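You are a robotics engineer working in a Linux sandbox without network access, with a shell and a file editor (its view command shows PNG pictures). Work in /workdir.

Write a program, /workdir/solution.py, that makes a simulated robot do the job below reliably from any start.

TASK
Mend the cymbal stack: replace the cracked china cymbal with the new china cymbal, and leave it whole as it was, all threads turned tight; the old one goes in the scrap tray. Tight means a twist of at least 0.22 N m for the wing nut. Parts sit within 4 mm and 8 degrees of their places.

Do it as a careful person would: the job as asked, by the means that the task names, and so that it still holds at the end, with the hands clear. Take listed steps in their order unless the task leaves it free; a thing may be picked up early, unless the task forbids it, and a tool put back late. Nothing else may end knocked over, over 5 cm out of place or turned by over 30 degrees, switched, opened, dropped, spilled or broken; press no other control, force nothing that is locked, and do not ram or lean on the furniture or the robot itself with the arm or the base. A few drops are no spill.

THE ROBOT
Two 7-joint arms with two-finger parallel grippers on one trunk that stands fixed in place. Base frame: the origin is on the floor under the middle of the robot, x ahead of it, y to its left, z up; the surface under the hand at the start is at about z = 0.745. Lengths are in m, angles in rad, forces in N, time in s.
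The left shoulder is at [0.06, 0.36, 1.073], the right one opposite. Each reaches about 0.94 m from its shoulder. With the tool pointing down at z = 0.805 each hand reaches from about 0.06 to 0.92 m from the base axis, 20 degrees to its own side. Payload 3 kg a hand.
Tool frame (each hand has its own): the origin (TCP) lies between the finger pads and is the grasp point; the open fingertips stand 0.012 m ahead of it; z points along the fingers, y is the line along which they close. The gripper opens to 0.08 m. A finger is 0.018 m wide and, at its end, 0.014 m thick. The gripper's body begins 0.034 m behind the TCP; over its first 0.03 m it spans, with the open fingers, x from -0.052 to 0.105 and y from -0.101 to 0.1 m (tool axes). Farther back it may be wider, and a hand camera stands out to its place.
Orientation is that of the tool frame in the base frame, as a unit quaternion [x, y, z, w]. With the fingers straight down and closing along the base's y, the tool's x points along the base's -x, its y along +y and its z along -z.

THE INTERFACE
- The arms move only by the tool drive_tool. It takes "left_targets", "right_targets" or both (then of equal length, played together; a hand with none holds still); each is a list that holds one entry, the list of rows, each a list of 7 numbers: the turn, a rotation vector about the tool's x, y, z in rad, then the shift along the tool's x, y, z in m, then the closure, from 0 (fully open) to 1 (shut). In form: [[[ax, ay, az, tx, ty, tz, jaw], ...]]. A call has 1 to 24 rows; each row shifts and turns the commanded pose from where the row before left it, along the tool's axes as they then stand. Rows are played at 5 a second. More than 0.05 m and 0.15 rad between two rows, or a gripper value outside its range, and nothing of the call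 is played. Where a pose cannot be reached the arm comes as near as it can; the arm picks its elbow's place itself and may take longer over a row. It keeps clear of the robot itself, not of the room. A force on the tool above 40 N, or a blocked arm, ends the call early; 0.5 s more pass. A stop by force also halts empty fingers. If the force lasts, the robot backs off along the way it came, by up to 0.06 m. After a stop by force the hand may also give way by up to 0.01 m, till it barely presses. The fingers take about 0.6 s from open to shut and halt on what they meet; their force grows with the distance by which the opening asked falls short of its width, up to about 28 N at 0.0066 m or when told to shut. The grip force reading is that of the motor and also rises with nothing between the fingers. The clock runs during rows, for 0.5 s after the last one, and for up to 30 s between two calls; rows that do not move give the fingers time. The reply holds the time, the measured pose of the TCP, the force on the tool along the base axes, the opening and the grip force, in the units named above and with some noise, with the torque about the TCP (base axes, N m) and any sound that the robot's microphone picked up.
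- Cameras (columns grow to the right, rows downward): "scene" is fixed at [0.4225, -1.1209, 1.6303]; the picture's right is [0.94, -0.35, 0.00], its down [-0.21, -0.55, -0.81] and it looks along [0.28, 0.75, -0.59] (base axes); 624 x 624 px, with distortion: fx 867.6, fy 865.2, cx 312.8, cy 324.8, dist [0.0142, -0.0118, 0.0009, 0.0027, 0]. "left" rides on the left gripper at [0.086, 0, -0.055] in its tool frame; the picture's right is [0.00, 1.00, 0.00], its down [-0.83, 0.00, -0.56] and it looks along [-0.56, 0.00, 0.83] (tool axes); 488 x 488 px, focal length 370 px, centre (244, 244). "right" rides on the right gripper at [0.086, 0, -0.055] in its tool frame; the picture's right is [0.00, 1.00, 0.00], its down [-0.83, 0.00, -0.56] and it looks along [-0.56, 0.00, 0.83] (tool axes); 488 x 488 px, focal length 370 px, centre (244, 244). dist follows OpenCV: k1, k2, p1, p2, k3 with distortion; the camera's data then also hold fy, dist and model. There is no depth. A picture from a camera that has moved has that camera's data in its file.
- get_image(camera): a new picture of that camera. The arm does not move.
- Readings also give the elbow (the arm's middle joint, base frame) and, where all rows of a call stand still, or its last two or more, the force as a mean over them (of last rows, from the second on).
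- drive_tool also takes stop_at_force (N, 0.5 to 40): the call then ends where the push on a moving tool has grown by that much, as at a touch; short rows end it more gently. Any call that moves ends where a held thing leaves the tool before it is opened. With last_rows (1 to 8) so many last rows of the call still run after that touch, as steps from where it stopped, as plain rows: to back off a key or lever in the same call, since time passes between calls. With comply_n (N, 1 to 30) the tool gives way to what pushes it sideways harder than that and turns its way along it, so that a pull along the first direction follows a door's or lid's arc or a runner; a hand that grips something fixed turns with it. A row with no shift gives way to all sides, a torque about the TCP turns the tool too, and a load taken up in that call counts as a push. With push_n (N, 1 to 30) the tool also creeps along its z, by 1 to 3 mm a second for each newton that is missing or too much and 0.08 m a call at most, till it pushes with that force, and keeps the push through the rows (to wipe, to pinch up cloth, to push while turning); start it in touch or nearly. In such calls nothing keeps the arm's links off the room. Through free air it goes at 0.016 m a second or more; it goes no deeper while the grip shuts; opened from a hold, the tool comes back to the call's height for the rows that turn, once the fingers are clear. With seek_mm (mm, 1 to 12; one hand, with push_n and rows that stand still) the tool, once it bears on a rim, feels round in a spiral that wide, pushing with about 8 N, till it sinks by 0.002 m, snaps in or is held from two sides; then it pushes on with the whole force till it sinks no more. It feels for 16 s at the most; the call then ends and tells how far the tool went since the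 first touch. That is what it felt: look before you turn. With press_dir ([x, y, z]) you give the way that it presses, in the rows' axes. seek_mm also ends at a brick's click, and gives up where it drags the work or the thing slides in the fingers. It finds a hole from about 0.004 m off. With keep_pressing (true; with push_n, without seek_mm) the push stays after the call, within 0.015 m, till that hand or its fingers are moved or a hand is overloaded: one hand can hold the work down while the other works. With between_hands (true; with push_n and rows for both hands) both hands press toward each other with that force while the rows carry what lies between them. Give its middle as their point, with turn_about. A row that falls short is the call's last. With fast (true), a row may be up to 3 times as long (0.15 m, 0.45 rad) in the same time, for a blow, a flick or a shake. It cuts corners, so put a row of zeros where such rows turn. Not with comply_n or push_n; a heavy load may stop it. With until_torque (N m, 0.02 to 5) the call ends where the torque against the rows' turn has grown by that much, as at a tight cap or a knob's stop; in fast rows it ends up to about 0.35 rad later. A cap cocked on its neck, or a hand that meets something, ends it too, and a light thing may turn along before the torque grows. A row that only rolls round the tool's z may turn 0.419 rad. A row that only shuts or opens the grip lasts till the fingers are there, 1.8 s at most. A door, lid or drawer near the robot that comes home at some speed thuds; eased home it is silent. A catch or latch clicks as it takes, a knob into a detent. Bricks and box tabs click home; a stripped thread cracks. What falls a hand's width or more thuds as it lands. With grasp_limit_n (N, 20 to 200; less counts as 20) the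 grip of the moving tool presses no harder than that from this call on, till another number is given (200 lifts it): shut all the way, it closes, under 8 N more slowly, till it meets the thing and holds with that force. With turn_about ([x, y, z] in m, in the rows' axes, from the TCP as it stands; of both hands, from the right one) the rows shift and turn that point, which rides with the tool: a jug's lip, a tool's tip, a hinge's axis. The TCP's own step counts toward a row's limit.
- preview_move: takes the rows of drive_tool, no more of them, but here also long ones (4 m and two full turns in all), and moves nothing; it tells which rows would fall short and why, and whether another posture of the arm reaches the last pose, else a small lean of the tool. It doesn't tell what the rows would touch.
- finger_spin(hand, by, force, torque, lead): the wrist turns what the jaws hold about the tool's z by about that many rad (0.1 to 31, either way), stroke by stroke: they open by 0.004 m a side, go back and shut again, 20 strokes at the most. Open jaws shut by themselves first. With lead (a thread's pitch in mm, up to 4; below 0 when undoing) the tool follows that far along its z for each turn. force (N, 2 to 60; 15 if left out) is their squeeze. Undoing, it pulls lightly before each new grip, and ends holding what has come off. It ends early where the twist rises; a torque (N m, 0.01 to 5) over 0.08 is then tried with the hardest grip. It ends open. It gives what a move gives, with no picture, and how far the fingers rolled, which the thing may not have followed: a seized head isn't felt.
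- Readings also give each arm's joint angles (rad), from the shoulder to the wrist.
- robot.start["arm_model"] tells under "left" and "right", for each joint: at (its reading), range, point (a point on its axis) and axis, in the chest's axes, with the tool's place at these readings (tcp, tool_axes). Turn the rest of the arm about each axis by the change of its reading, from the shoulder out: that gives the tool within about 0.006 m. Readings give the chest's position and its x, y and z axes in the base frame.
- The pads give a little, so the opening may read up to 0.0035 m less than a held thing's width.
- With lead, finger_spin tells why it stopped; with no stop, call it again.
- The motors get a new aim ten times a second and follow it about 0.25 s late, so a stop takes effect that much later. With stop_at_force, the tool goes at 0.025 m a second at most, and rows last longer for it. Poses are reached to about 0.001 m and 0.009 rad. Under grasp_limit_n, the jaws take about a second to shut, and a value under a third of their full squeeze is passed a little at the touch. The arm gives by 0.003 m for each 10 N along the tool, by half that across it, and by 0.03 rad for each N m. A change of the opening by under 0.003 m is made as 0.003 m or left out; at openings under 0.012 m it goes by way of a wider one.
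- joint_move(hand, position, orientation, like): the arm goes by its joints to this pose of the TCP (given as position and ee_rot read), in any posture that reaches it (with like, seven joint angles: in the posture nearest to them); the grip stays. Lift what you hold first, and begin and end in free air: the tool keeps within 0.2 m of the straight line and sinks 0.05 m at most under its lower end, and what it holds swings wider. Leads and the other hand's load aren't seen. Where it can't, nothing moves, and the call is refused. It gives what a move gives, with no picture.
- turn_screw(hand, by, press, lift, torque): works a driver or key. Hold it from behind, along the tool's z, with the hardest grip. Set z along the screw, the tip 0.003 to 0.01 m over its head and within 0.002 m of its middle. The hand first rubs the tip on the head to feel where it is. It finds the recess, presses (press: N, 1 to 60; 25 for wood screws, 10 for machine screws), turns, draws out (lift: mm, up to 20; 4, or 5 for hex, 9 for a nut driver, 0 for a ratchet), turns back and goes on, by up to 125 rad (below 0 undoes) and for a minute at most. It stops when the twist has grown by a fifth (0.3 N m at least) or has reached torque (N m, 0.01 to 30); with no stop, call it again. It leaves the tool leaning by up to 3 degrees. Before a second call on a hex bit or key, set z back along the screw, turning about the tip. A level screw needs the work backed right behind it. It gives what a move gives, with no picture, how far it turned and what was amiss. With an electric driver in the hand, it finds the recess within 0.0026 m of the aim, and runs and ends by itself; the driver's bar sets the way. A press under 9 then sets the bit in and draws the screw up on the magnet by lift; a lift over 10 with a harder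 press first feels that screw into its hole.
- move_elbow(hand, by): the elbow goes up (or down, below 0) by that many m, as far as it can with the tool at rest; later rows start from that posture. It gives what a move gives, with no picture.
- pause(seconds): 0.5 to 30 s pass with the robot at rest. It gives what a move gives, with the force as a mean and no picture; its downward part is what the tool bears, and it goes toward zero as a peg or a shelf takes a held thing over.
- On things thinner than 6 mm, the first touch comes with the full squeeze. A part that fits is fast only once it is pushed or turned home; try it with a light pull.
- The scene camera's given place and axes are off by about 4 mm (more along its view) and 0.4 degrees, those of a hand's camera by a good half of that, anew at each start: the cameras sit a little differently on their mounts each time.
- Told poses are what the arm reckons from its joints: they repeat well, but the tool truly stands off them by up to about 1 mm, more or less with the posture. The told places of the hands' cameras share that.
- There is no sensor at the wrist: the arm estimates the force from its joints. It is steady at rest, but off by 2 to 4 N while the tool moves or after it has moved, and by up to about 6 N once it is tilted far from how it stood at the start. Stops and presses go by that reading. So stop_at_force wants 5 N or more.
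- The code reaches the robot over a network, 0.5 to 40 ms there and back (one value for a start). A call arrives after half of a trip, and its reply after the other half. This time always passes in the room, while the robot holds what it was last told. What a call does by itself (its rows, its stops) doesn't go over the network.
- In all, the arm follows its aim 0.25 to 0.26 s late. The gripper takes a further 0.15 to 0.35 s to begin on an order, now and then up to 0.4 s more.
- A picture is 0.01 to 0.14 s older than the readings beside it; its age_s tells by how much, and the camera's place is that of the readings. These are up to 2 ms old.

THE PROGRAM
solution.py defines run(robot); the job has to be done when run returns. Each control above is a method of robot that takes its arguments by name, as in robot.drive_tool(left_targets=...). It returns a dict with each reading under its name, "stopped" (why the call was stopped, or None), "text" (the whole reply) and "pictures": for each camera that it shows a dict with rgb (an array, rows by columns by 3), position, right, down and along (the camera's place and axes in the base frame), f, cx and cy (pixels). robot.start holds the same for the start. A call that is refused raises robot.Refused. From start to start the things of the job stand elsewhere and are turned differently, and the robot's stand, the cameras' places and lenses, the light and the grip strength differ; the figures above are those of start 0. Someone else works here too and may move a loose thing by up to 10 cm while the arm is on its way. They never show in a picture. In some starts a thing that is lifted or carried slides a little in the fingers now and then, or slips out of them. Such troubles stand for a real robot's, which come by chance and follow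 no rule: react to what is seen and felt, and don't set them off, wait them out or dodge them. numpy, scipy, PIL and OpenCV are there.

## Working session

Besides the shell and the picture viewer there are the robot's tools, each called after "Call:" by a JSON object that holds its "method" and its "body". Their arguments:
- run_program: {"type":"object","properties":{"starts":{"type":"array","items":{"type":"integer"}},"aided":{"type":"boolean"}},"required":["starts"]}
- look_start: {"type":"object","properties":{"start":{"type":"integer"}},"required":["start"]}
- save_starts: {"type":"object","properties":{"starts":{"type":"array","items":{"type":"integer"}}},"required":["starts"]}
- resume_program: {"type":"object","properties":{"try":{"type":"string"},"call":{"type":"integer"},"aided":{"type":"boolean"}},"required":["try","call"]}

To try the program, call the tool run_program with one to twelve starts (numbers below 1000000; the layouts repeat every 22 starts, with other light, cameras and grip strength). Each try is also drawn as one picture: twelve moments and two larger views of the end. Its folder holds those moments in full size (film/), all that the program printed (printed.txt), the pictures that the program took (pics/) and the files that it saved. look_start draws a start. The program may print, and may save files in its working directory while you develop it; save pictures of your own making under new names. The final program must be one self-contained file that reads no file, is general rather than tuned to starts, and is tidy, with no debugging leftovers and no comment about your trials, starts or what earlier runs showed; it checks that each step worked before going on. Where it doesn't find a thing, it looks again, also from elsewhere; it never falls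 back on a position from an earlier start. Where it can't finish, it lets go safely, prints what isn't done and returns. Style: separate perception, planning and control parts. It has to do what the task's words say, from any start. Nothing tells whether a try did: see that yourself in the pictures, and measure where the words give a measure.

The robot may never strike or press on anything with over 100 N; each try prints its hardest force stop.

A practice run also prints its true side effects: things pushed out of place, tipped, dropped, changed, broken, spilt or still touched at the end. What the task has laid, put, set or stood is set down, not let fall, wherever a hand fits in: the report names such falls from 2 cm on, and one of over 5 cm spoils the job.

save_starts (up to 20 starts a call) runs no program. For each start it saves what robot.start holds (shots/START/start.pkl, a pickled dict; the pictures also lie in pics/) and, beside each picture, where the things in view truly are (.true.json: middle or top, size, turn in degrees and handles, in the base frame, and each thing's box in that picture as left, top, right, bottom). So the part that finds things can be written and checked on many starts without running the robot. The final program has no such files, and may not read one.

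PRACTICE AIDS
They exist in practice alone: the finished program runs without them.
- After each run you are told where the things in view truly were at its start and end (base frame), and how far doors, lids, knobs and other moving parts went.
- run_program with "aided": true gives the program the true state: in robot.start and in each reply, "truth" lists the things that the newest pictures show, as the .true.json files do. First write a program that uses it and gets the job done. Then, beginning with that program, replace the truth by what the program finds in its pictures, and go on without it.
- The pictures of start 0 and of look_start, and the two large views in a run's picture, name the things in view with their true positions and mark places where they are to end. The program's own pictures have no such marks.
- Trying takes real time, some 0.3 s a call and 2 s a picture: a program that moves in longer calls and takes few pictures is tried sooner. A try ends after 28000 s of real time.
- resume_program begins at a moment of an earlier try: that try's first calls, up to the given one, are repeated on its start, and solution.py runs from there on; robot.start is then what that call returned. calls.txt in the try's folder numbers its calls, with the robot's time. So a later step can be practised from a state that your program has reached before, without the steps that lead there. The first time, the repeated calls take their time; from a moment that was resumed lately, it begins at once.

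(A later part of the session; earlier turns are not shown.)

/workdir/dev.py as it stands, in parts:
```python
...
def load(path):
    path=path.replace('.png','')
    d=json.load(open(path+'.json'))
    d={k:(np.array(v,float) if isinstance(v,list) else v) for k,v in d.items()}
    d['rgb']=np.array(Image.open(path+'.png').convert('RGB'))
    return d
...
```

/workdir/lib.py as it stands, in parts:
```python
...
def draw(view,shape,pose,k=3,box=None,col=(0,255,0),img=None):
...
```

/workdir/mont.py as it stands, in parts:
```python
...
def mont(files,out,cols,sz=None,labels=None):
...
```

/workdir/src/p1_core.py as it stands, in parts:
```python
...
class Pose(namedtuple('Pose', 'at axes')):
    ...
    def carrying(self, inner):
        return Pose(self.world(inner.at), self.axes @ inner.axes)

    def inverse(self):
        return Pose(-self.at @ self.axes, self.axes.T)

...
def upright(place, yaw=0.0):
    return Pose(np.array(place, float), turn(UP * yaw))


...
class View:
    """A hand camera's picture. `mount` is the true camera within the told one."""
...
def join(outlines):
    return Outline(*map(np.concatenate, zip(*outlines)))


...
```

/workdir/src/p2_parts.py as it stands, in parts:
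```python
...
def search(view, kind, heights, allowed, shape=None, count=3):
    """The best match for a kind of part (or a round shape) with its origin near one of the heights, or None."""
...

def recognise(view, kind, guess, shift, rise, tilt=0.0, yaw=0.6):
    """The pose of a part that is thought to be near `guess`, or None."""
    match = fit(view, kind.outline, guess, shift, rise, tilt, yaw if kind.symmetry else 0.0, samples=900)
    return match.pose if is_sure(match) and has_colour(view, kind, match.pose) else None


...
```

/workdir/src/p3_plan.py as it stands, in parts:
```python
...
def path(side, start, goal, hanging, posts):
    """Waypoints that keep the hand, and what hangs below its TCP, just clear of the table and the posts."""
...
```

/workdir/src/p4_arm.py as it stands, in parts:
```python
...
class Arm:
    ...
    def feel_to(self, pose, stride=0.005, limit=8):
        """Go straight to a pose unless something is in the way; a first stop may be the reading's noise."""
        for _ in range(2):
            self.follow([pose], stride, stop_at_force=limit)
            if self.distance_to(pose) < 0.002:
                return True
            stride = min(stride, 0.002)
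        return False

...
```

```bash
cd /workdir && cat > showlog.sh <<'EOF'
#!/bin/sh
# usage: showlog.sh rundir from to [truthword]
awk -v a=$2 -v b=$3 '$1>=a && $1<=b' $1/log.txt | python3 -c "
import sys,re
w='$4'
for l in sys.stdin:
    l=l.rstrip()
    if ' PIC ' in l:
        head,rest=l.split(' PIC ');cam=rest.split()[0]
        items=re.findall(r'([a-z ]{3,5}\[[^\]]*\] t\S+ y\S+)',rest[len(cam):])
        l=head+' PIC '+cam[0]+' '+' '.join(i.strip() for i in items if w and re.search(w,i))
    l=re.sub(r'^\s*(\d+)\s+[\d.]+\s+\d+',r'\1',l);l=re.sub(r' +',' ',l).replace(\"{'stop_at_force': \",'{sf').replace('recognise','rec').replace('[ ','[').replace(' ]',']').replace(', ',',')
    print(l[:230])
"
EOF
chmod +x showlog.sh; ./showlog.sh runs/015_start0 115 255 | grep -v PIC
```

```text
115 l 2 [785.3 94.9 877.] y-3.12 F [-1.0,0.2,1.3] Mz -0.12 w 0.0578 0.1
116 l 1 [785.5 95.6 877.6] y-3.12 F [-0.4,1.5,1.3] Mz 0.04 w 0.0139 27.7
117 l 9 [785.4 95.5 878.3] y0.00 F [0.4,2.0,0.6] Mz -0.06 w 0.0139 28.2
117 >> nut_is_free
118 l 4 [785.5 95.2 880.4] y0.00 F [0.5,1.7,-0.9] Mz -0.04 w 0.0139 28.0
119 l 2 [785.7 95.3 879.5] y-0.00 F [-0.9,0.2,0.6] Mz 0.02 w 0.0139 27.8
119 >> lift wing nut
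120 l 5 [785. 94.6 894.9] y-0.00 F [-0.7,-1.0,-1.2] Mz -0.01 w 0.0139 28.5 {sf10}
121 fit rec [785.2 94. 892.3] d [1.4 -0. 1.1] tilt 2.4 yaw 178 score 0.69 seen 0.80
121 >> set_down
122 l 11 [754.2 306.8 801.7] y-0.00 F [0.6,-0.8,0.1] Mz -0.01 w 0.0139 27.6
123 fit rec [754.8 306.3 798.7] d [0.1 -0. -0.1] tilt 1.6 yaw 178 score 0.71 seen 0.80
124 l 8 [753.4 304.9 768.6] y0.00 F [0.6,0.1,0.6] Mz 0.0 w 0.0139 28.5 {sf8}
125 fit rec [753.6 304.4 766.] d [-0.3 -0. 0.2] tilt 1.8 yaw 179 score 0.69 seen 0.80
126 l 6 [755.9 305.7 761.8] y0.01 F [0.4,-0.6,2.6] Mz 0.1 w 0.0139 28.0 {sf8}
127 l 1 [755.3 306.1 760.7] y-0.00 F [0.0,0.0,1.1] Mz 0.03 w 0.058 0.1
128 fit rec [754.5 305.4 760.3] d [-1.7 0.2 1.1] tilt 0.0 yaw 179 score 0.67 seen 1.00
129 l 3 [755.5 305.9 810.8] y-0.00 F [-0.1,0.9,0.3] Mz -0.06 w 0.058 0.0
129 >> locate top felt
129 >> sight_stack
130 l 24 [776.6 138.8 912.5] y-2.79 F [-0.1,-0.4,-1.1] Mz -0.12 w 0.058 0.0
131 l 8 [782.2 97.1 917.3] y-3.48 F [0.9,-1.4,-0.5] Mz -0.01 w 0.058 0.1
132 fit rec_rod [784.9 95. 867.6] d [-0.1 0.3 0.] tilt 0.0 yaw 0 score 0.67 seen 0.91
132 fit rec_rod [785.2 94.7 867.6] d [0.4 -0.3 0.] tilt 0.0 yaw 0 score 0.67 seen 1.00
132 fit rec [785. 94.9 855.6] d [-0.2 0.2 1.] tilt 0.0 yaw 0 score 0.63 seen 1.00
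132 >> reach_round top felt
133 l 1 [782.1 97.1 917.3] y-3.49 F [0.9,-1.3,-0.8] Mz 0.18 w 0.0611 0.1
134 l 2 [781.8 96.5 917.4] y-3.49 F [0.9,-2.0,-0.7] Mz 0.18 w 0.0611 0.0
135 l 14 [781.1 96.8 855.] y-3.49 F [0.2,-1.9,1.0] Mz 0.13 w 0.0611 0.0 {sf8}
136 fit rec [785.7 94.3 856.2] d [0.6 -0.6 0.6] tilt 0.0 yaw 0 score 0.62 seen 1.00
137 l 2 [782.3 95.9 856.7] y-3.49 F [-0.2,-1.9,-0.5] Mz 0.22 w 0.0611 0.0
138 l 2 [782.7 96.7 855.3] y-3.49 F [-0.6,-2.3,-0.2] Mz 0.12 w 0.0611 0.0
139 l 2 [781.5 96. 856.7] y-3.49 F [0.2,-1.9,-1.3] Mz 0.04 w 0.0611 0.0
140 l 1 [781.7 96.5 856.8] y-3.49 F [0.8,-1.2,-0.8] Mz 0.06 w 0.0331 3.0
140 >> lift top felt
141 l 9 [781.1 95.9 895.9] y-3.49 F [1.1,-1.4,-1.2] Mz -0.01 w 0.0331 3.0 {sf10}
142 fit rec [783.7 94.1 890.] d [-1. 0.4 -5.4] tilt 8.0 yaw 0 score 0.60 seen 0.80
142 >> set_down
143 l 13 [751.5 401.3 808.5] y-3.07 F [0.4,-2.1,-0.1] Mz 0.25 w 0.0331 3.3
144 fit rec [755.3 400.4 803.1] d [0. -0. 0.1] tilt 0.0 yaw 24 score 0.66 seen 0.79
145 l 8 [750.3 401. 775.5] y-3.07 F [0.7,-1.4,0.8] Mz 0.32 w 0.0331 3.0 {sf8}
146 fit rec [754. 400.3 770.9] d [-0. -0.1 0.8] tilt 0.3 yaw 24 score 0.63 seen 0.80
147 l 6 [751.8 400.7 767.3] y-3.08 F [1.5,-2.7,2.9] Mz 0.24 w 0.0331 2.8 {sf8}
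148 l 1 [751.2 400.6 766.7] y-3.08 F [0.6,-1.5,0.3] Mz 0.12 w 0.0602 0.1
149 fit rec [758. 399.3 766.5] d [2.6 -0.6 3.8] tilt 0.0 yaw 23 score 0.79 seen 1.00
150 l 3 [751.6 400.7 816.6] y-3.08 F [0.7,-1.5,-0.6] Mz 0.12 w 0.0602 0.1
150 >> locate bell cymbal
150 >> sight_stack
151 l 12 [782. 97.4 917.3] y-3.49 F [0.5,-1.1,-0.5] Mz 0.3 w 0.0602 0.1
152 fit rec_rod [784.6 95.1 867.6] d [-0.6 0.3 0.] tilt 0.0 yaw 0 score 0.71 seen 0.90
152 fit rec_rod [785. 94.7 867.6] d [0.4 -0.3 0.] tilt 0.0 yaw 0 score 0.69 seen 1.00
152 fit rec [784.7 95.1 837.] d [-0.2 0.4 0.4] tilt 0.0 yaw 0 score 0.76 seen 0.92
152 >> reach_round bell cymbal
153 l 1 [782. 97.5 917.3] y-3.49 F [0.7,-1.1,-0.3] Mz 0.29 w 0.08 0.0
154 l 2 [781.8 96.6 917.4] y-3.49 F [0.9,-1.4,-0.8] Mz 0.2 w 0.08 0.0
155 l 17 [781.8 97.4 837.1] y-3.50 F [0.2,-1.6,-0.9] Mz -0.07 w 0.08 0.0 {sf8}
156 fit rec [784.9 94.8 836.5] d [0.1 -0.3 -0.4] tilt 0.0 yaw 0 score 0.71 seen 0.76
157 l 2 [781.3 95.9 837.5] y-3.49 F [0.6,-1.7,-1.1] Mz 0.04 w 0.08 0.1
158 l 2 [781.7 97.8 837.5] y-3.49 F [0.5,-1.7,-1.3] Mz 0.18 w 0.08 0.0
159 l 2 [781.3 97.1 837.2] y-3.50 F [0.6,-1.1,-0.4] Mz 0.02 w 0.08 0.1
160 l 1 [781.2 97. 837.2] y-3.50 F [0.5,-1.3,-0.5] Mz 0.05 w 0.0494 27.8
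160 >> lift bell cymbal
161 l 15 [781.3 96.6 903.1] y-3.50 F [1.1,-1.6,-1.9] Mz 0.01 w 0.0494 27.8 {sf10}
162 fit rec [784.9 94. 902.6] d [-0. -0.6 0.] tilt 0.0 yaw 0 score 0.68 seen 0.72
162 >> set_down
163 l 11 [631. 227.8 812.1] y-3.37 F [0.3,-2.6,-0.9] Mz 0.31 w 0.0494 28.0
164 fit rec [635. 225.6 811.5] d [0. 0.1 -0.] tilt 0.7 yaw 8 score 0.60 seen 0.72
165 l 8 [630.6 227.3 778.6] y-3.37 F [0.4,-1.7,-0.6] Mz 0.16 w 0.0494 27.9 {sf8}
166 fit rec [634.6 225.3 777.8] d [-0. 0. -0.1] tilt 0.0 yaw 7 score 0.65 seen 0.71
167 l 5 [632. 226.9 772.4] y-3.37 F [1.2,-2.0,2.9] Mz 0.1 w 0.0494 28.4 {sf8}
168 l 1 [631.2 227.2 770.6] y-3.37 F [0.4,-1.7,0.2] Mz 0.1 w 0.08 0.0
169 fit rec [636.2 224.9 771.7] d [0.2 -0. 0.1] tilt 0.0 yaw 7 score 0.59 seen 0.76
170 l 3 [631.3 227.1 820.5] y-3.37 F [0.9,-1.8,-1.8] Mz 0.05 w 0.08 0.0
170 >> locate middle felt
170 >> sight_stack
171 l 10 [781.6 97.3 917.8] y-3.49 F [-0.1,-1.0,0.3] Mz 0.09 w 0.08 0.1
172 fit rec_rod [784.6 95.2 867.6] d [-0.4 0.4 0.] tilt 0.0 yaw 0 score 0.61 seen 0.98
172 fit rec_rod [785.1 94.8 867.6] d [0.5 -0.4 0.] tilt 0.0 yaw 0 score 0.68 seen 1.00
172 fit rec [784.8 95. 836.] d [-0.3 0.2 1.4] tilt 0.0 yaw 0 score 0.55 seen 1.00
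172 >> reach_round middle felt
173 l 1 [781.5 97.2 917.9] y-3.49 F [-0.2,-1.4,0.1] Mz 0.12 w 0.06 0.1
174 l 2 [782.4 96.5 917.8] y-3.49 F [-0.4,-1.0,-0.1] Mz 0.07 w 0.06 0.1
175 l 18 [780.9 96.6 836.2] y-3.49 F [-0.5,-1.8,-0.4] Mz 0.11 w 0.06 0.1 {sf8}
176 fit rec [785.6 93.9 837.1] d [0.8 -1.1 1.1] tilt 0.0 yaw 0 score 0.53 seen 1.00
177 l 2 [782.5 96. 836.6] y-3.49 F [-0.6,-2.0,-0.8] Mz 0.06 w 0.06 0.0
178 l 1 [782.5 96.1 836.7] y-3.49 F [-0.6,-1.6,-0.5] Mz 0.11 w 0.0331 3.4
178 >> lift middle felt
179 l 13 [782.7 96.3 895.] y-3.49 F [-0.5,-0.9,-1.2] Mz 0.02 w 0.033 3.0 {sf10}
180 fit rec [784.1 94.9 888.9] d [-1.7 0.6 -6.3] tilt 9.2 yaw 0 score 0.59 seen 0.79
180 >> set_down
181 l 14 [632.5 375.7 808.7] y-3.12 F [0.6,-4.0,-0.5] Mz 0.26 w 0.0331 3.1
182 fit rec [634.8 375.2 802.7] d [0. 0. -0.4] tilt 0.3 yaw 22 score 0.66 seen 0.79
183 l 8 [632.4 375.8 775.9] y-3.11 F [0.5,-2.6,0.1] Mz 0.14 w 0.033 3.3 {sf8}
184 fit rec [635. 374.9 770.5] d [-0. -0. 0.6] tilt 1.4 yaw 22 score 0.61 seen 0.80
185 l 6 [632.2 376.5 767.4] y-3.11 F [0.6,-2.0,-0.8] Mz 0.22 w 0.033 2.6 {sf8}
186 l 1 [632.2 376.5 767.4] y-3.11 F [0.7,-1.9,-0.9] Mz 0.21 w 0.06 0.1
187 fit rec [638.1 375.4 764.5] d [3.4 -0.1 2.5] tilt 0.0 yaw 21 score 0.78 seen 1.00
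188 l 3 [632.1 376.1 817.1] y-3.11 F [1.0,-1.8,-0.9] Mz 0.12 w 0.06 0.1
188 >> locate cracked china
188 >> sight_stack
189 l 12 [782.4 97. 917.9] y-3.49 F [1.0,-1.7,-0.9] Mz 0.06 w 0.06 0.1
190 fit rec_rod [784.1 93.7 867.6] d [-1. -1.1 0.] tilt 0.0 yaw 0 score 0.57 seen 0.92
190 fit rec_rod [784.7 93.3 867.6] d [0.6 -0.4 0.] tilt 0.0 yaw 0 score 0.66 seen 1.00
190 fit rec [783.8 93.9 815.6] d [-0.9 0.6 -1.] tilt 0.0 yaw 0 score 0.64 seen 0.89
190 >> reach_round cracked china
191 l 1 [782.3 97.1 917.9] y-3.49 F [1.0,-1.5,-1.1] Mz 0.04 w 0.08 0.1
192 l 2 [780.5 96.9 918.] y-3.49 F [1.2,-1.4,-0.8] Mz 0.08 w 0.08 0.1
193 l 21 [781.1 96.3 818.8] y-3.49 F [0.7,-1.8,0.7] Mz 0.17 w 0.08 0.1 {sf8}
194 fit rec [783.8 93.4 815.6] d [-0. -0.5 -0.] tilt 0.0 yaw 0 score 0.56 seen 0.67
195 l 2 [780.7 95.5 817.5] y-3.49 F [0.2,-1.8,0.7] Mz 0.14 w 0.08 0.1
196 l 2 [780.6 95.3 818.] y-3.50 F [0.5,-2.0,0.1] Mz 0.12 w 0.08 0.2
197 l 1 [780.6 95.3 817.9] y-3.50 F [0.5,-1.8,0.0] Mz 0.1 w 0.0495 28.0
197 >> lift cracked china
198 l 20 [780.5 95.2 910.8] y-3.50 F [1.3,-2.0,-4.0] Mz 0.23 w 0.0495 28.2 {sf10}
199 fit rec [783.7 92.8 908.5] d [0.1 -0.4 0.1] tilt 0.7 yaw 0 score 0.64 seen 0.62
199 >> set_down
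200 l 11 [617.7 -41.8 816.6] y-3.77 F [1.1,-0.8,-1.5] Mz -0.04 w 0.0495 27.7
201 fit rec [620.5 -44.9 814.9] d [-0.1 0.1 0.2] tilt 0.6 yaw -15 score 0.64 seen 0.62
202 l 8 [616.9 -41.1 783.7] y-3.77 F [0.9,-0.3,-1.4] Mz -0.01 w 0.0495 27.5 {sf8}
203 fit rec [619.6 -44.4 781.8] d [-0. 0. -0.1] tilt 0.2 yaw -15 score 0.68 seen 0.62
204 l 5 [617.1 -41.7 777.1] y-3.77 F [0.8,-0.3,0.0] Mz -0.08 w 0.0495 27.7 {sf8}
205 l 1 [617.1 -41.7 777.1] y-3.77 F [1.2,0.0,0.9] Mz -0.1 w 0.08 0.0
206 fit rec [619.5 -44.8 774.5] d [-0.3 0.2 -0.6] tilt 0.0 yaw -16 score 0.65 seen 0.68
207 l 3 [616.8 -41.5 827.] y-3.77 F [0.8,-0.3,0.0] Mz -0.22 w 0.08 0.1
208 l 16 [599.3 381.7 998.6] y-3.10 F [0.6,-1.4,-1.5] Mz 0.13 w 0.08 0.1
208 >> scrap
209 r 8 [825.3 -371.8 1045.] y3.13 F [-0.4,-0.4,0.8] Mz -0.08 w 0.08 0.1
210 search 0.1125 (array([862.7,-375.3,778.2]),0,0,0.71)
210 >> locate cracked china
211 r 15 [616.9 -45.9 856.5] y3.65 F [0.0,0.6,-0.5] Mz -0.14 w 0.08 0.0
212 fit rec [620.9 -42.6 774.8] d [1.5 2.3 0.3] tilt 0.0 yaw -16 score 0.61 seen 0.94
212 >> reach_round cracked china
213 r 1 [616.9 -45.9 856.3] y3.65 F [-0.2,0.6,-0.6] Mz -0.15 w 0.08 0.1
214 r 2 [617.4 -45. 856.6] y3.66 F [1.1,-0.2,-0.7] Mz 0.06 w 0.08 0.0
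215 r 17 [618.5 -45.1 776.7] y3.65 F [1.1,1.0,-1.1] Mz -0.22 w 0.08 0.1 {sf8}
216 fit rec [620.9 -42.7 774.6] d [-0. -0.1 -0.2] tilt 0.0 yaw -16 score 0.57 seen 0.59
217 r 2 [617.5 -44.7 778.1] y3.65 F [0.9,0.5,-0.2] Mz -0.02 w 0.08 0.0
218 r 2 [617.9 -45.6 777.1] y3.66 F [-0.3,-0.4,-1.6] Mz 0.13 w 0.08 0.1
219 r 2 [617.8 -45.4 777.2] y3.65 F [0.1,0.9,-0.3] Mz -0.12 w 0.08 0.1
220 r 1 [617.8 -45.4 777.2] y3.65 F [0.0,1.0,-0.5] Mz -0.16 w 0.0497 27.7
220 >> lift cracked china
221 r 10 [617.5 -46. 817.7] y3.65 F [-0.9,2.1,-3.4] Mz -0.25 w 0.0497 27.9 {sf10}
222 fit rec [620.8 -43.4 814.8] d [0.1 0. 0.2] tilt 0.0 yaw -16 score 0.57 seen 0.55
222 >> set_down
223 r 17 [858.7 -375.5 833.3] y3.12 F [0.8,1.2,-2.6] Mz -0.19 w 0.0497 28.1
224 fit rec [862.4 -374.7 831.] d [-0. -0.2 -0.] tilt 0.0 yaw -46 score 0.50 seen 0.55
225 r 8 [859.2 -376.4 800.2] y3.12 F [-0.1,0.9,-3.2] Mz -0.12 w 0.0497 28.0 {sf8}
226 fit rec [862.9 -375.7 797.8] d [-0.1 0.1 -0.2] tilt 0.0 yaw -46 score 0.57 seen 0.55
227 r 6 [858.9 -375.2 791.4] y3.12 F [0.5,0.2,-3.0] Mz -0.1 w 0.0497 27.9 {sf8}
228 r 1 [859.3 -375.5 791.3] y3.12 F [-0.1,0.1,0.3] Mz -0.06 w 0.0798 0.0
229 fit rec [862.8 -374.6 787.8] d [0.2 -0.1 -1.1] tilt 0.0 yaw -46 score 0.62 seen 0.60
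230 r 3 [859.4 -375.7 841.6] y3.12 F [-0.1,0.8,-0.4] Mz -0.1 w 0.0798 0.0
231 r 8 [821.9 -375.1 1044.9] y3.12 F [-1.1,0.0,-0.6] Mz -0.07 w 0.0798 0.0
232 search 0.1125 (array([862.5,-375.6,778.5]),0,0,0.7)
232 >> locate new china
233 r 10 [807.1 -150. 894.8] y3.42 F [-1.3,1.5,-0.9] Mz -0.02 w 0.0798 0.0
234 fit rec [810.7 -148.6 812.] d [0.3 0.4 -0.7] tilt 0.0 yaw 0 score 0.66 seen 0.93
234 >> reach_round new china
235 r 1 [806.7 -150.2 893.9] y3.42 F [-0.9,0.9,-0.7] Mz 0.09 w 0.0798 0.2
236 r 2 [807.5 -150.3 894.4] y3.42 F [-0.3,0.0,0.0] Mz 0.05 w 0.0798 0.1
237 r 17 [807.1 -150.3 813.7] y3.42 F [-1.1,1.1,0.5] Mz -0.01 w 0.0798 0.1 {sf8}
238 fit rec [810.1 -148.8 810.8] d [-0.5 -0.2 -1.2] tilt 0.0 yaw 0 score 0.59 seen 0.60
239 r 2 [807.1 -150.7 814.5] y3.41 F [0.0,0.1,-0.5] Mz -0.08 w 0.0798 0.0
240 r 2 [806.1 -150.1 813.5] y3.42 F [0.0,0.0,-0.3] Mz -0.03 w 0.0798 0.1
241 r 2 [807.1 -150.5 813.6] y3.42 F [0.5,-0.2,-0.1] Mz -0.02 w 0.0798 0.0
242 r 1 [807. -150.3 813.6] y3.42 F [0.3,-0.1,-0.2] Mz -0.03 w 0.0497 28.4
242 >> lift new china
243 r 12 [806.5 -150.1 867.6] y3.42 F [-1.5,1.2,-1.6] Mz -0.28 w 0.0497 28.3 {sf10}
244 fit rec [809.7 -148.7 864.7] d [-0.1 -0. -0.1] tilt 0.0 yaw 0 score 0.65 seen 0.55
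244 >> set_down
245 r 10 [617. -47.6 818.2] y3.65 F [-0.1,0.8,-1.9] Mz -0.15 w 0.0497 27.6
246 fit rec [619.8 -45.2 814.9] d [0. 0.1 -0.1] tilt 0.0 yaw 14 score 0.58 seen 0.55
247 r 8 [617.6 -47.5 784.4] y3.65 F [0.1,1.6,-2.3] Mz -0.08 w 0.0497 27.6 {sf8}
248 fit rec [620.3 -45. 781.2] d [-0.1 -0.1 -0.3] tilt 0.0 yaw 14 score 0.53 seen 0.55
249 r 5 [616.7 -46.7 778.] y3.65 F [0.4,-0.1,-2.1] Mz 0.02 w 0.0497 27.6 {sf8}
250 r 1 [616.8 -46.8 778.1] y3.66 F [-0.2,1.1,-1.2] Mz -0.17 w 0.0798 0.0
251 fit rec [619.7 -44.6 774.5] d [0.3 -0.4 -0.3] tilt 0.0 yaw 14 score 0.51 seen 0.61
252 r 3 [616.3 -46.8 827.6] y3.66 F [0.8,0.8,-0.3] Mz -0.03 w 0.0798 0.1
253 r 13 [599.9 -380.3 1001.1] y3.10 F [0.4,2.1,-0.3] Mz -0.12 w 0.0798 0.0
253 >> put_on new china
253 >> sight_stack
254 l 12 [782.3 96.5 915.1] y-3.49 F [0.1,-1.6,-0.9] Mz -0.11 w 0.08 0.1
255 fit rec_rod [784.1 93.6 867.6] d [-0.6 0.2 0.] tilt 0.0 yaw 0 score 0.54 seen 1.00
255 fit rec_rod [784.6 93.4 867.6] d [0.5 -0.2 0.] tilt 0.0 yaw 0 score 0.66 seen 1.00
255 >> locate new china
```

```bash
cd /workdir && grep PIC runs/015_start0/log.txt | awk '$1>=130 && $1<=192' | sed -e 's/new c\[[^]]*\] t[^ ]* y[^ ]*//; s/wing \[[^]]*\] t[^ ]* y[^ ]*//' | cut -c1-250; python3 - <<'EOF'
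import pickle
v=pickle.load(open('/workdir/runs/015_start0/views.pkl','rb'))
for k in (142,180):
    for t in v[k]['truth']: print(k,t)
EOF
```

```text
 132  182.7  284 PIC left felt[785, 95, 845] t0 y-90.0  small[785, 95, 823] t0 y-90.0  crack[785, 95, 801] t0 y-90.0 table[785, 95, 810] t0 y-90.0
 136  188.2  288 PIC left felt[785, 95, 845] t0 y-90.0  small[785, 95, 823] t0 y-90.0  crack[785, 95, 801] t0 y-90.0 table[785, 95, 810] t0 y-90.0
 142  194.4  296 PIC left felt[785, 94, 884] t1 y-90.0  small[785, 95, 823] t0 y-90.0  crack[785, 95, 801] t0 y-90.0 table[785, 95, 810] t0 y-90.0
 144  197.5  300 PIC left felt[757, 400, 797] t8 y-66.0  small[785, 95, 823] t0 y-90.0  crack[785, 95, 801] t0 y-90.0 table[785, 95, 810] t0 y-90.0
 146  199.7  302 PIC left felt[756, 400, 764] t8 y-66.0  small[785, 95, 823] t0 y-90.0  crack[785, 95, 801] t0 y-90.0 table[785, 95, 810] t0 y-90.0
 149  202.5  306 PIC left felt[758, 399, 754] t0 y-67.0  small[785, 95, 823] t0 y-90.0  crack[785, 95, 801] t0 y-90.0 table[785, 95, 810] t0 y-90.0
 152  206.6  309 PIC left felt[785, 95, 825] t0 y-90.0 felt[758, 399, 754] t0 y-67.0  small[785, 95, 823] t0 y-90.0  crack[785, 95, 801] t0 y-90.0 table[785, 95, 810] t0 y-90.0
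 156  212.6  313 PIC left felt[785, 95, 825] t0 y-90.0 felt[758, 399, 754] t0 y-67.0  small[785, 95, 823] t0 y-90.0  crack[785, 95, 801] t0 y-90.0 table[785, 95, 810] t0 y-90.0
 162  220.8  322 PIC left felt[785, 95, 825] t0 y-90.0 felt[758, 399, 754] t0 y-67.0  small[785, 94, 889] t0 y-90.0  crack[785, 95, 801] t0 y-90.0 table[785, 95, 810] t0 y-90.0
 164  223.6  325 PIC left felt[758, 399, 754] t0 y-67.0  small[635, 226, 798] t1 y-82.0  crack[785, 95, 801] t0 y-90.0 table[785, 95, 810] t0 y-90.0
 166  225.7  327 PIC left felt[758, 399, 754] t0 y-67.0  small[635, 225, 764] t0 y-83.0  crack[785, 95, 801] t0 y-90.0 table[785, 95, 810] t0 y-90.0
 169  228.5  330 PIC left felt[758, 399, 754] t0 y-67.0  small[636, 225, 758] t0 y-82.0  crack[785, 95, 801] t0 y-90.0 table[785, 95, 810] t0 y-90.0
 172  232.1  333 PIC left felt[785, 95, 825] t0 y-90.0 felt[758, 399, 754] t0 y-67.0  small[636, 225, 758] t0 y-82.0  crack[785, 95, 801] t0 y-90.0 table[785, 95, 810] t0 y-90.0
 176  238.3  337 PIC left felt[785, 95, 825] t0 y-90.0 felt[758, 399, 754] t0 y-67.0  small[636, 225, 758] t0 y-82.0  crack[785, 95, 801] t0 y-90.0 table[785, 95, 810] t0 y-90.0
 180  243.5  344 PIC left felt[785, 95, 883] t0 y-89.0 felt[758, 399, 754] t0 y-67.0  small[636, 225, 758] t0 y-82.0  crack[785, 95, 801] t0 y-90.0 table[785, 95, 810] t0 y-90.0
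 182  248.3  349 PIC left felt[638, 376, 799] t9 y-68.0 felt[758, 399, 754] t0 y-67.0  small[636, 225, 758] t0 y-82.0  crack[785, 95, 801] t0 y-90.0 table[785, 95, 810] t0 y-90.0
 184  250.4  351 PIC left felt[638, 376, 766] t10 y-68.0 felt[758, 399, 754] t0 y-67.0  small[636, 225, 758] t0 y-82.0  crack[785, 95, 801] t0 y-90.0 table[785, 95, 810] t0 y-90.0
 187  253.2  354 PIC left felt[639, 377, 754] t0 y-69.0 felt[758, 399, 754] t0 y-67.0  small[636, 225, 758] t0 y-82.0  crack[785, 95, 801] t0 y-90.0 table[785, 95, 810] t0 y-90.0
 190  257.3  357 PIC left felt[785, 95, 805] t0 y-90.0 felt[758, 399, 754] t0 y-67.0  small[636, 225, 758] t0 y-82.0  crack[785, 95, 801] t0 y-90.0 table[785, 95, 810] t0 y-90.0
142 {'name': 'cymbal felt', 'centre': [0.785, 0.094, 0.884], 'size': [0.035, 0.035, 0.018], 'yaw': -90.0, 'tilt': 1, 'foot_top_z': [0.875, 0.893]}
142 {'name': 'new china cymbal', 'centre': [0.81, -0.15, 0.796], 'size': [0.177, 0.177, 0.03], 'yaw': -90.0, 'tilt': 0, 'foot_top_z': [0.781, 0.811]}
142 {'name': 'small bell cymbal', 'centre': [0.785, 0.095, 0.823], 'size': [0.128, 0.128, 0.026], 'yaw': -90.0, 'tilt': 0, 'foot_top_z': [0.81, 0.836]}
142 {'name': 'wing nut', 'centre': [0.755, 0.305, 0.756], 'size': [0.046, 0.023, 0.022], 'yaw': -1.0, 'tilt': 0, 'foot_top_z': [0.745, 0.767]}
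142 {'name': 'cracked china cymbal', 'centre': [0.785, 0.095, 0.801], 'size': [0.177, 0.177, 0.03], 'yaw': -90.0, 'tilt': 0, 'foot_top_z': [0.786, 0.816]}
142 {'name': 'scrap', 'top': [0.865, -0.377, 0.758], 'size': [0.219, 0.219], 'yaw': -90.0}
142 {'name': 'table cymbal stand', 'centre': [0.785, 0.095, 0.81], 'size': [0.124, 0.124, 0.113], 'yaw': -90.0, 'tilt': 0, 'foot_top_z': [0.754, 0.867]}
142 {'name': 'cymbal kit board', 'centre': [0.85, -0.15, 0.783], 'size': [0.69, 0.27, 0.076], 'yaw': -90.0, 'tilt': 0, 'foot_top_z': [0.745, 0.821]}
142 {'name': 'yellow band t-shirt', 'centre': [0.962, 0.358, 0.78], 'corners': [[0.931, 0.249, 0.747], [1.053, 0.384, 0.79], [0.959, 0.454, 0.79], [0.847, 0.378, 0.749]], 'top_z': 0.842, 'own_corners': [[1.004, 0.385, 0.746], [0.964, 0.348, 0.746], [0.849, 0.385, 0.746], [0.932, 0.394, 0.746]], 'lies_open': 0.16, 'neck': [0.93, 0.379, 0.803]}
142 {'name': 'scrap tray', 'centre': [0.865, -0.377, 0.766], 'size': [0.225, 0.225, 0.025], 'yaw': -90.0, 'tilt': 0, 'foot_top_z': [0.754, 0.779]}
142 {'name': 'cymbal stack leaflet', 'centre': [1.17, -0.067, 0.878], 'size': [0.42, 0.193, 0.265], 'yaw': -83.0, 'tilt': 0, 'foot_top_z': [0.745, 1.01]}
180 {'name': 'cymbal felt', 'centre': [0.785, 0.095, 0.883], 'size': [0.035, 0.035, 0.018], 'yaw': -89.0, 'tilt': 0, 'foot_top_z': [0.874, 0.892]}
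180 {'name': 'cymbal felt', 'centre': [0.758, 0.399, 0.754], 'size': [0.035, 0.035, 0.018], 'yaw': -67.0, 'tilt': 0, 'foot_top_z': [0.745, 0.763]}
180 {'name': 'new china cymbal', 'centre': [0.81, -0.15, 0.796], 'size': [0.177, 0.177, 0.03], 'yaw': -90.0, 'tilt': 0, 'foot_top_z': [0.781, 0.811]}
180 {'name': 'small bell cymbal', 'centre': [0.636, 0.225, 0.758], 'size': [0.128, 0.128, 0.026], 'yaw': -82.0, 'tilt': 0, 'foot_top_z': [0.745, 0.771]}
180 {'name': 'wing nut', 'centre': [0.755, 0.305, 0.756], 'size': [0.046, 0.023, 0.022], 'yaw': -1.0, 'tilt': 0, 'foot_top_z': [0.745, 0.767]}
180 {'name': 'cracked china cymbal', 'centre': [0.785, 0.095, 0.801], 'size': [0.177, 0.177, 0.03], 'yaw': -90.0, 'tilt': 0, 'foot_top_z': [0.786, 0.816]}
180 {'name': 'scrap', 'top': [0.865, -0.377, 0.758], 'size': [0.219, 0.219], 'yaw': -90.0}
180 {'name': 'table cymbal stand', 'centre': [0.785, 0.095, 0.81], 'size': [0.124, 0.124, 0.113], 'yaw': -90.0, 'tilt': 0, 'foot_top_z': [0.754, 0.867]}
180 {'name': 'cymbal kit board', 'centre': [0.85, -0.15, 0.783], 'size': [0.69, 0.27, 0.076], 'yaw': -90.0, 'tilt': 0, 'foot_top_z': [0.745, 0.821]}
180 {'name': 'yellow band t-shirt', 'centre': [0.962, 0.358, 0.78], 'corners': [[0.931, 0.249, 0.747], [1.053, 0.384, 0.79], [0.959, 0.454, 0.79], [0.847, 0.378, 0.749]], 'top_z': 0.842, 'own_corners': [[1.004, 0.385, 0.746], [0.964, 0.348, 0.746], [0.849, 0.385, 0.746], [0.932, 0.394, 0.746]], 'lies_open': 0.16, 'neck': [0.93, 0.379, 0.803]}
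180 {'name': 'scrap tray', 'centre': [0.865, -0.377, 0.766], 'size': [0.225, 0.225, 0.025], 'yaw': -90.0, 'tilt': 0, 'foot_top_z': [0.754, 0.779]}
180 {'name': 'cymbal stack leaflet', 'centre': [1.17, -0.067, 0.878], 'size': [0.42, 0.193, 0.265], 'yaw': -83.0, 'tilt': 0, 'foot_top_z': [0.745, 1.01]}
```

```bash
cd /workdir && python3 - <<'EOF'
from lib import *
import pickle
fs=[]
for d,ks in (('runs/015_start0',(136,142,144,149)),('runs/015_start2',(144,156))):
    for k in ks:
        f=f'{d}/pics/{k:03d}_left.png'
        if os.path.exists(f):
            im=cv2.imread(f)[:,:,::-1]
            fs.append(cv2.resize(np.ascontiguousarray(im[110:350,124:364]),None,fx=2,fy=2,interpolation=cv2.INTER_CUBIC))
        else: print('no',f)
mont(fs,'m1.png',3)
EOF
```

```text
no runs/015_start0/pics/136_left.png
no runs/015_start0/pics/142_left.png
no runs/015_start0/pics/144_left.png
no runs/015_start0/pics/149_left.png
no runs/015_start2/pics/144_left.png
no runs/015_start2/pics/156_left.pngTraceback (most recent call last):
  File "<stdin>", line 11, in <module>
  File "/workdir/mont.py", line 6, in mont
    w,h=max(i.size[0] for i in ims),max(i.size[1] for i in ims)
        ~~~^^^^^^^^^^^^^^^^^^^^^^^^
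ValueError: max() iterable argument is empty
```

View /workdir/m1.png

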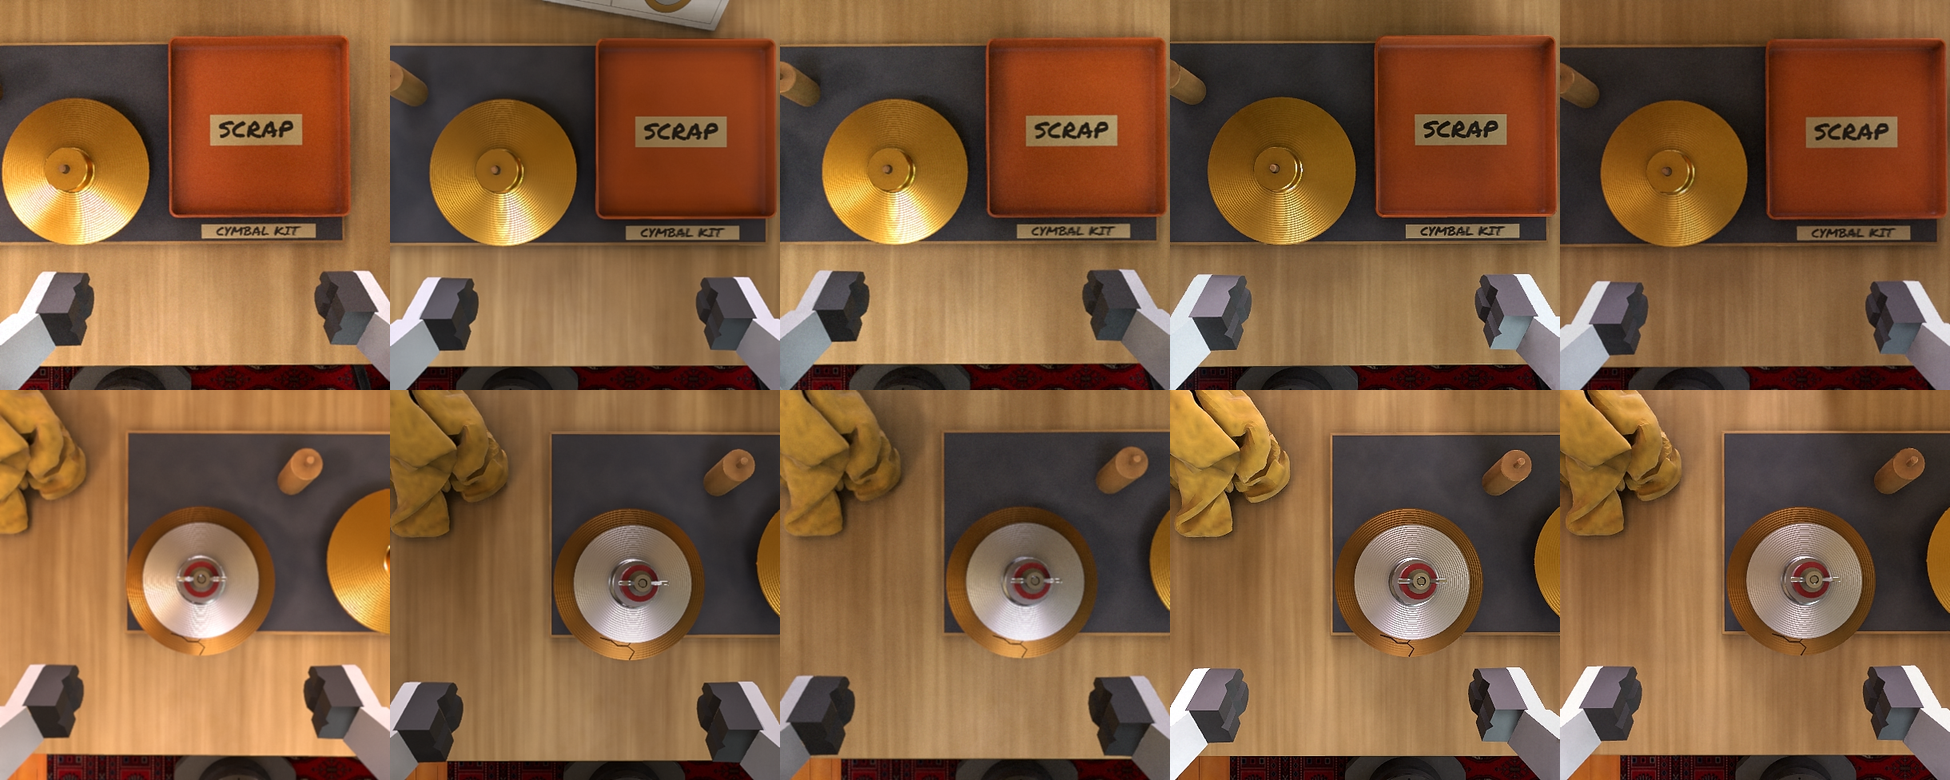

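```bash
cd /workdir && ls runs/015_start2/pics | head -60 | tr '\n' ' '; ls runs/015_start2/pics | wc -l; python3 -c "
import pickle
v=pickle.load(open('/workdir/runs/015_start2/views.pkl','rb'));print(len(v),list(v)[:40])"; sed -n 1,12p runs/015_start2/calls.txt | cut -c1-150
```

```text
000_left.json 000_left.png 000_right.json 000_right.png 000_scene.json 000_scene.png 004_left.json 004_left.png 006_left.json 006_left.png 009_left.json 009_left.png 011_left.json 011_left.png 015_right.json 015_right.png 017_right.json 017_right.png 020_left.json 020_left.png 025_left.json 025_left.png 035_left.json 035_left.png 044_left.json 044_left.png 054_left.json 054_left.png 064_left.json 064_left.png 074_left.json 074_left.png 084_left.json 084_left.png 091_left.json 091_left.png 1004_left.json 1004_left.png 1012_left.json 1012_left.png 101_left.json 101_left.png 1020_left.json 1020_left.png 1026_left.json 1026_left.png 1034_left.json 1034_left.png 1042_left.json 1042_left.png 1050_left.json 1050_left.png 1056_left.json 1056_left.png 1063_left.json 1063_left.png 1071_left.json 1071_left.png 1079_left.json 1079_left.png 546
270 [3, 5, 7, 9, 12, 14, 16, 20, 28, 36, 44, 52, 60, 68, 74, 82, 90, 98, 106, 116, 125, 127, 129, 132, 136, 140, 144, 148, 152, 156, 158, 160, 163, 166, 170, 176, 178, 180, 183, 186]
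1 5.5 s drive_tool
2 7.4 s drive_tool
3 7.4 s get_image
4 9.9 s drive_tool
5 9.9 s get_image
6 12.0 s drive_tool
7 12.0 s get_image
8 14.3 s drive_tool
9 14.3 s get_image
10 19.9 s drive_tool
11 21.8 s drive_tool
12 21.8 s get_image
```

```bash
cd /workdir && cat >> lib.py <<'EOF'
def newrun(d):
    import pickle
    v=pickle.load(open(d+'/views.pkl','rb'))
    fs=sorted([f for f in glob.glob(d+'/pics/*.png') if '/000_' not in f],key=lambda f:int(os.path.basename(f).split('_')[0]))
    assert len(fs)>=len(v),(len(fs),len(v))
    class R(dict):
        def view(s,k): e=s[k]; return View(load(e['file']),e['opening'],Pose(*e['mount']))
        def true(s,k,word): return [t for t in s[k]['truth'] if word in t['name']]
    r=R(v)
    for k,f in zip(sorted(v),fs): r[k]['file']=f
    return r
EOF
python3 - <<'EOF'
from lib import *
fs=[]
for d,ks in (('runs/015_start0',(136,142,144,149)),('runs/015_start2',(144,156))):
    r=newrun(d)
    for k in ks:
        im=cv2.imread(r[k]['file'])[:,:,::-1]
        fs.append(cv2.resize(np.ascontiguousarray(im[144:344,144:344]),None,fx=2.5,fy=2.5,interpolation=cv2.INTER_CUBIC))
mont(fs,'m1.png',3)
EOF
```

```text
(no output)
```

View /workdir/m1.png

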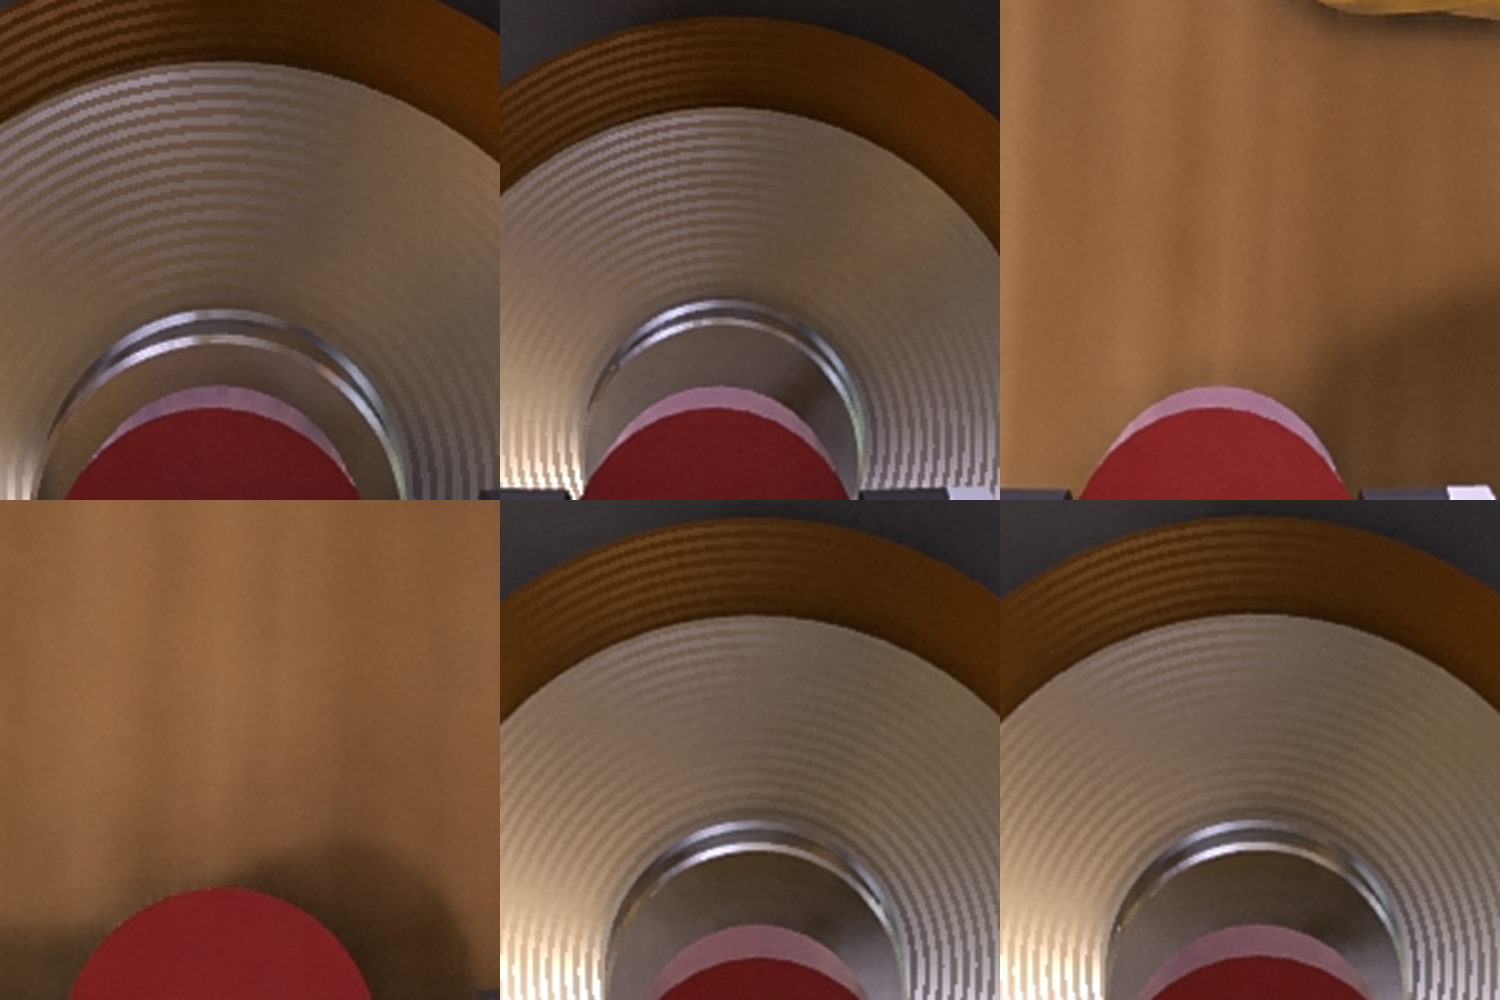

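```bash
cd /workdir && python3 - <<'EOF'
from lib import *
fs=[]
for d,ks in (('runs/015_start0',(136,142,144,149)),('runs/015_start2',(144,156))):
    r=newrun(d)
    for k in ks:
        v=r.view(k);t=min(r.true(k,'felt'),key=lambda t:np.linalg.norm(np.array(t['centre'])-v.tool.at))
        p=upright(np.array(t['centre'])+[0,0,.009]);print(k,t['tilt'],v.camera.at-p.at,v.tool.inverse().carrying(p).at*1000)
        a=draw(v,felt_outline,p,k=2)
        fs.append(a[2*268:,2*124:2*364])
mont(fs,'m1.png',3)
EOF
```

```text
136 0 [ 0.03 -0.02  0.1 ] [ 2.9  -0.33  3.37]
142 1 [ 0.03 -0.02  0.1 ] [ 2.11 -0.35  5.23]
144 8 [0.02 0.   0.11] [2.59 0.61 5.95]
149 0 [0.02 0.   0.11] [2.64 1.06 7.38]
144 0 [ 0.04 -0.01  0.09] [0.38 0.25 2.97]
156 1 [ 0.04 -0.01  0.09] [ 0.71 -0.47  2.36]
```

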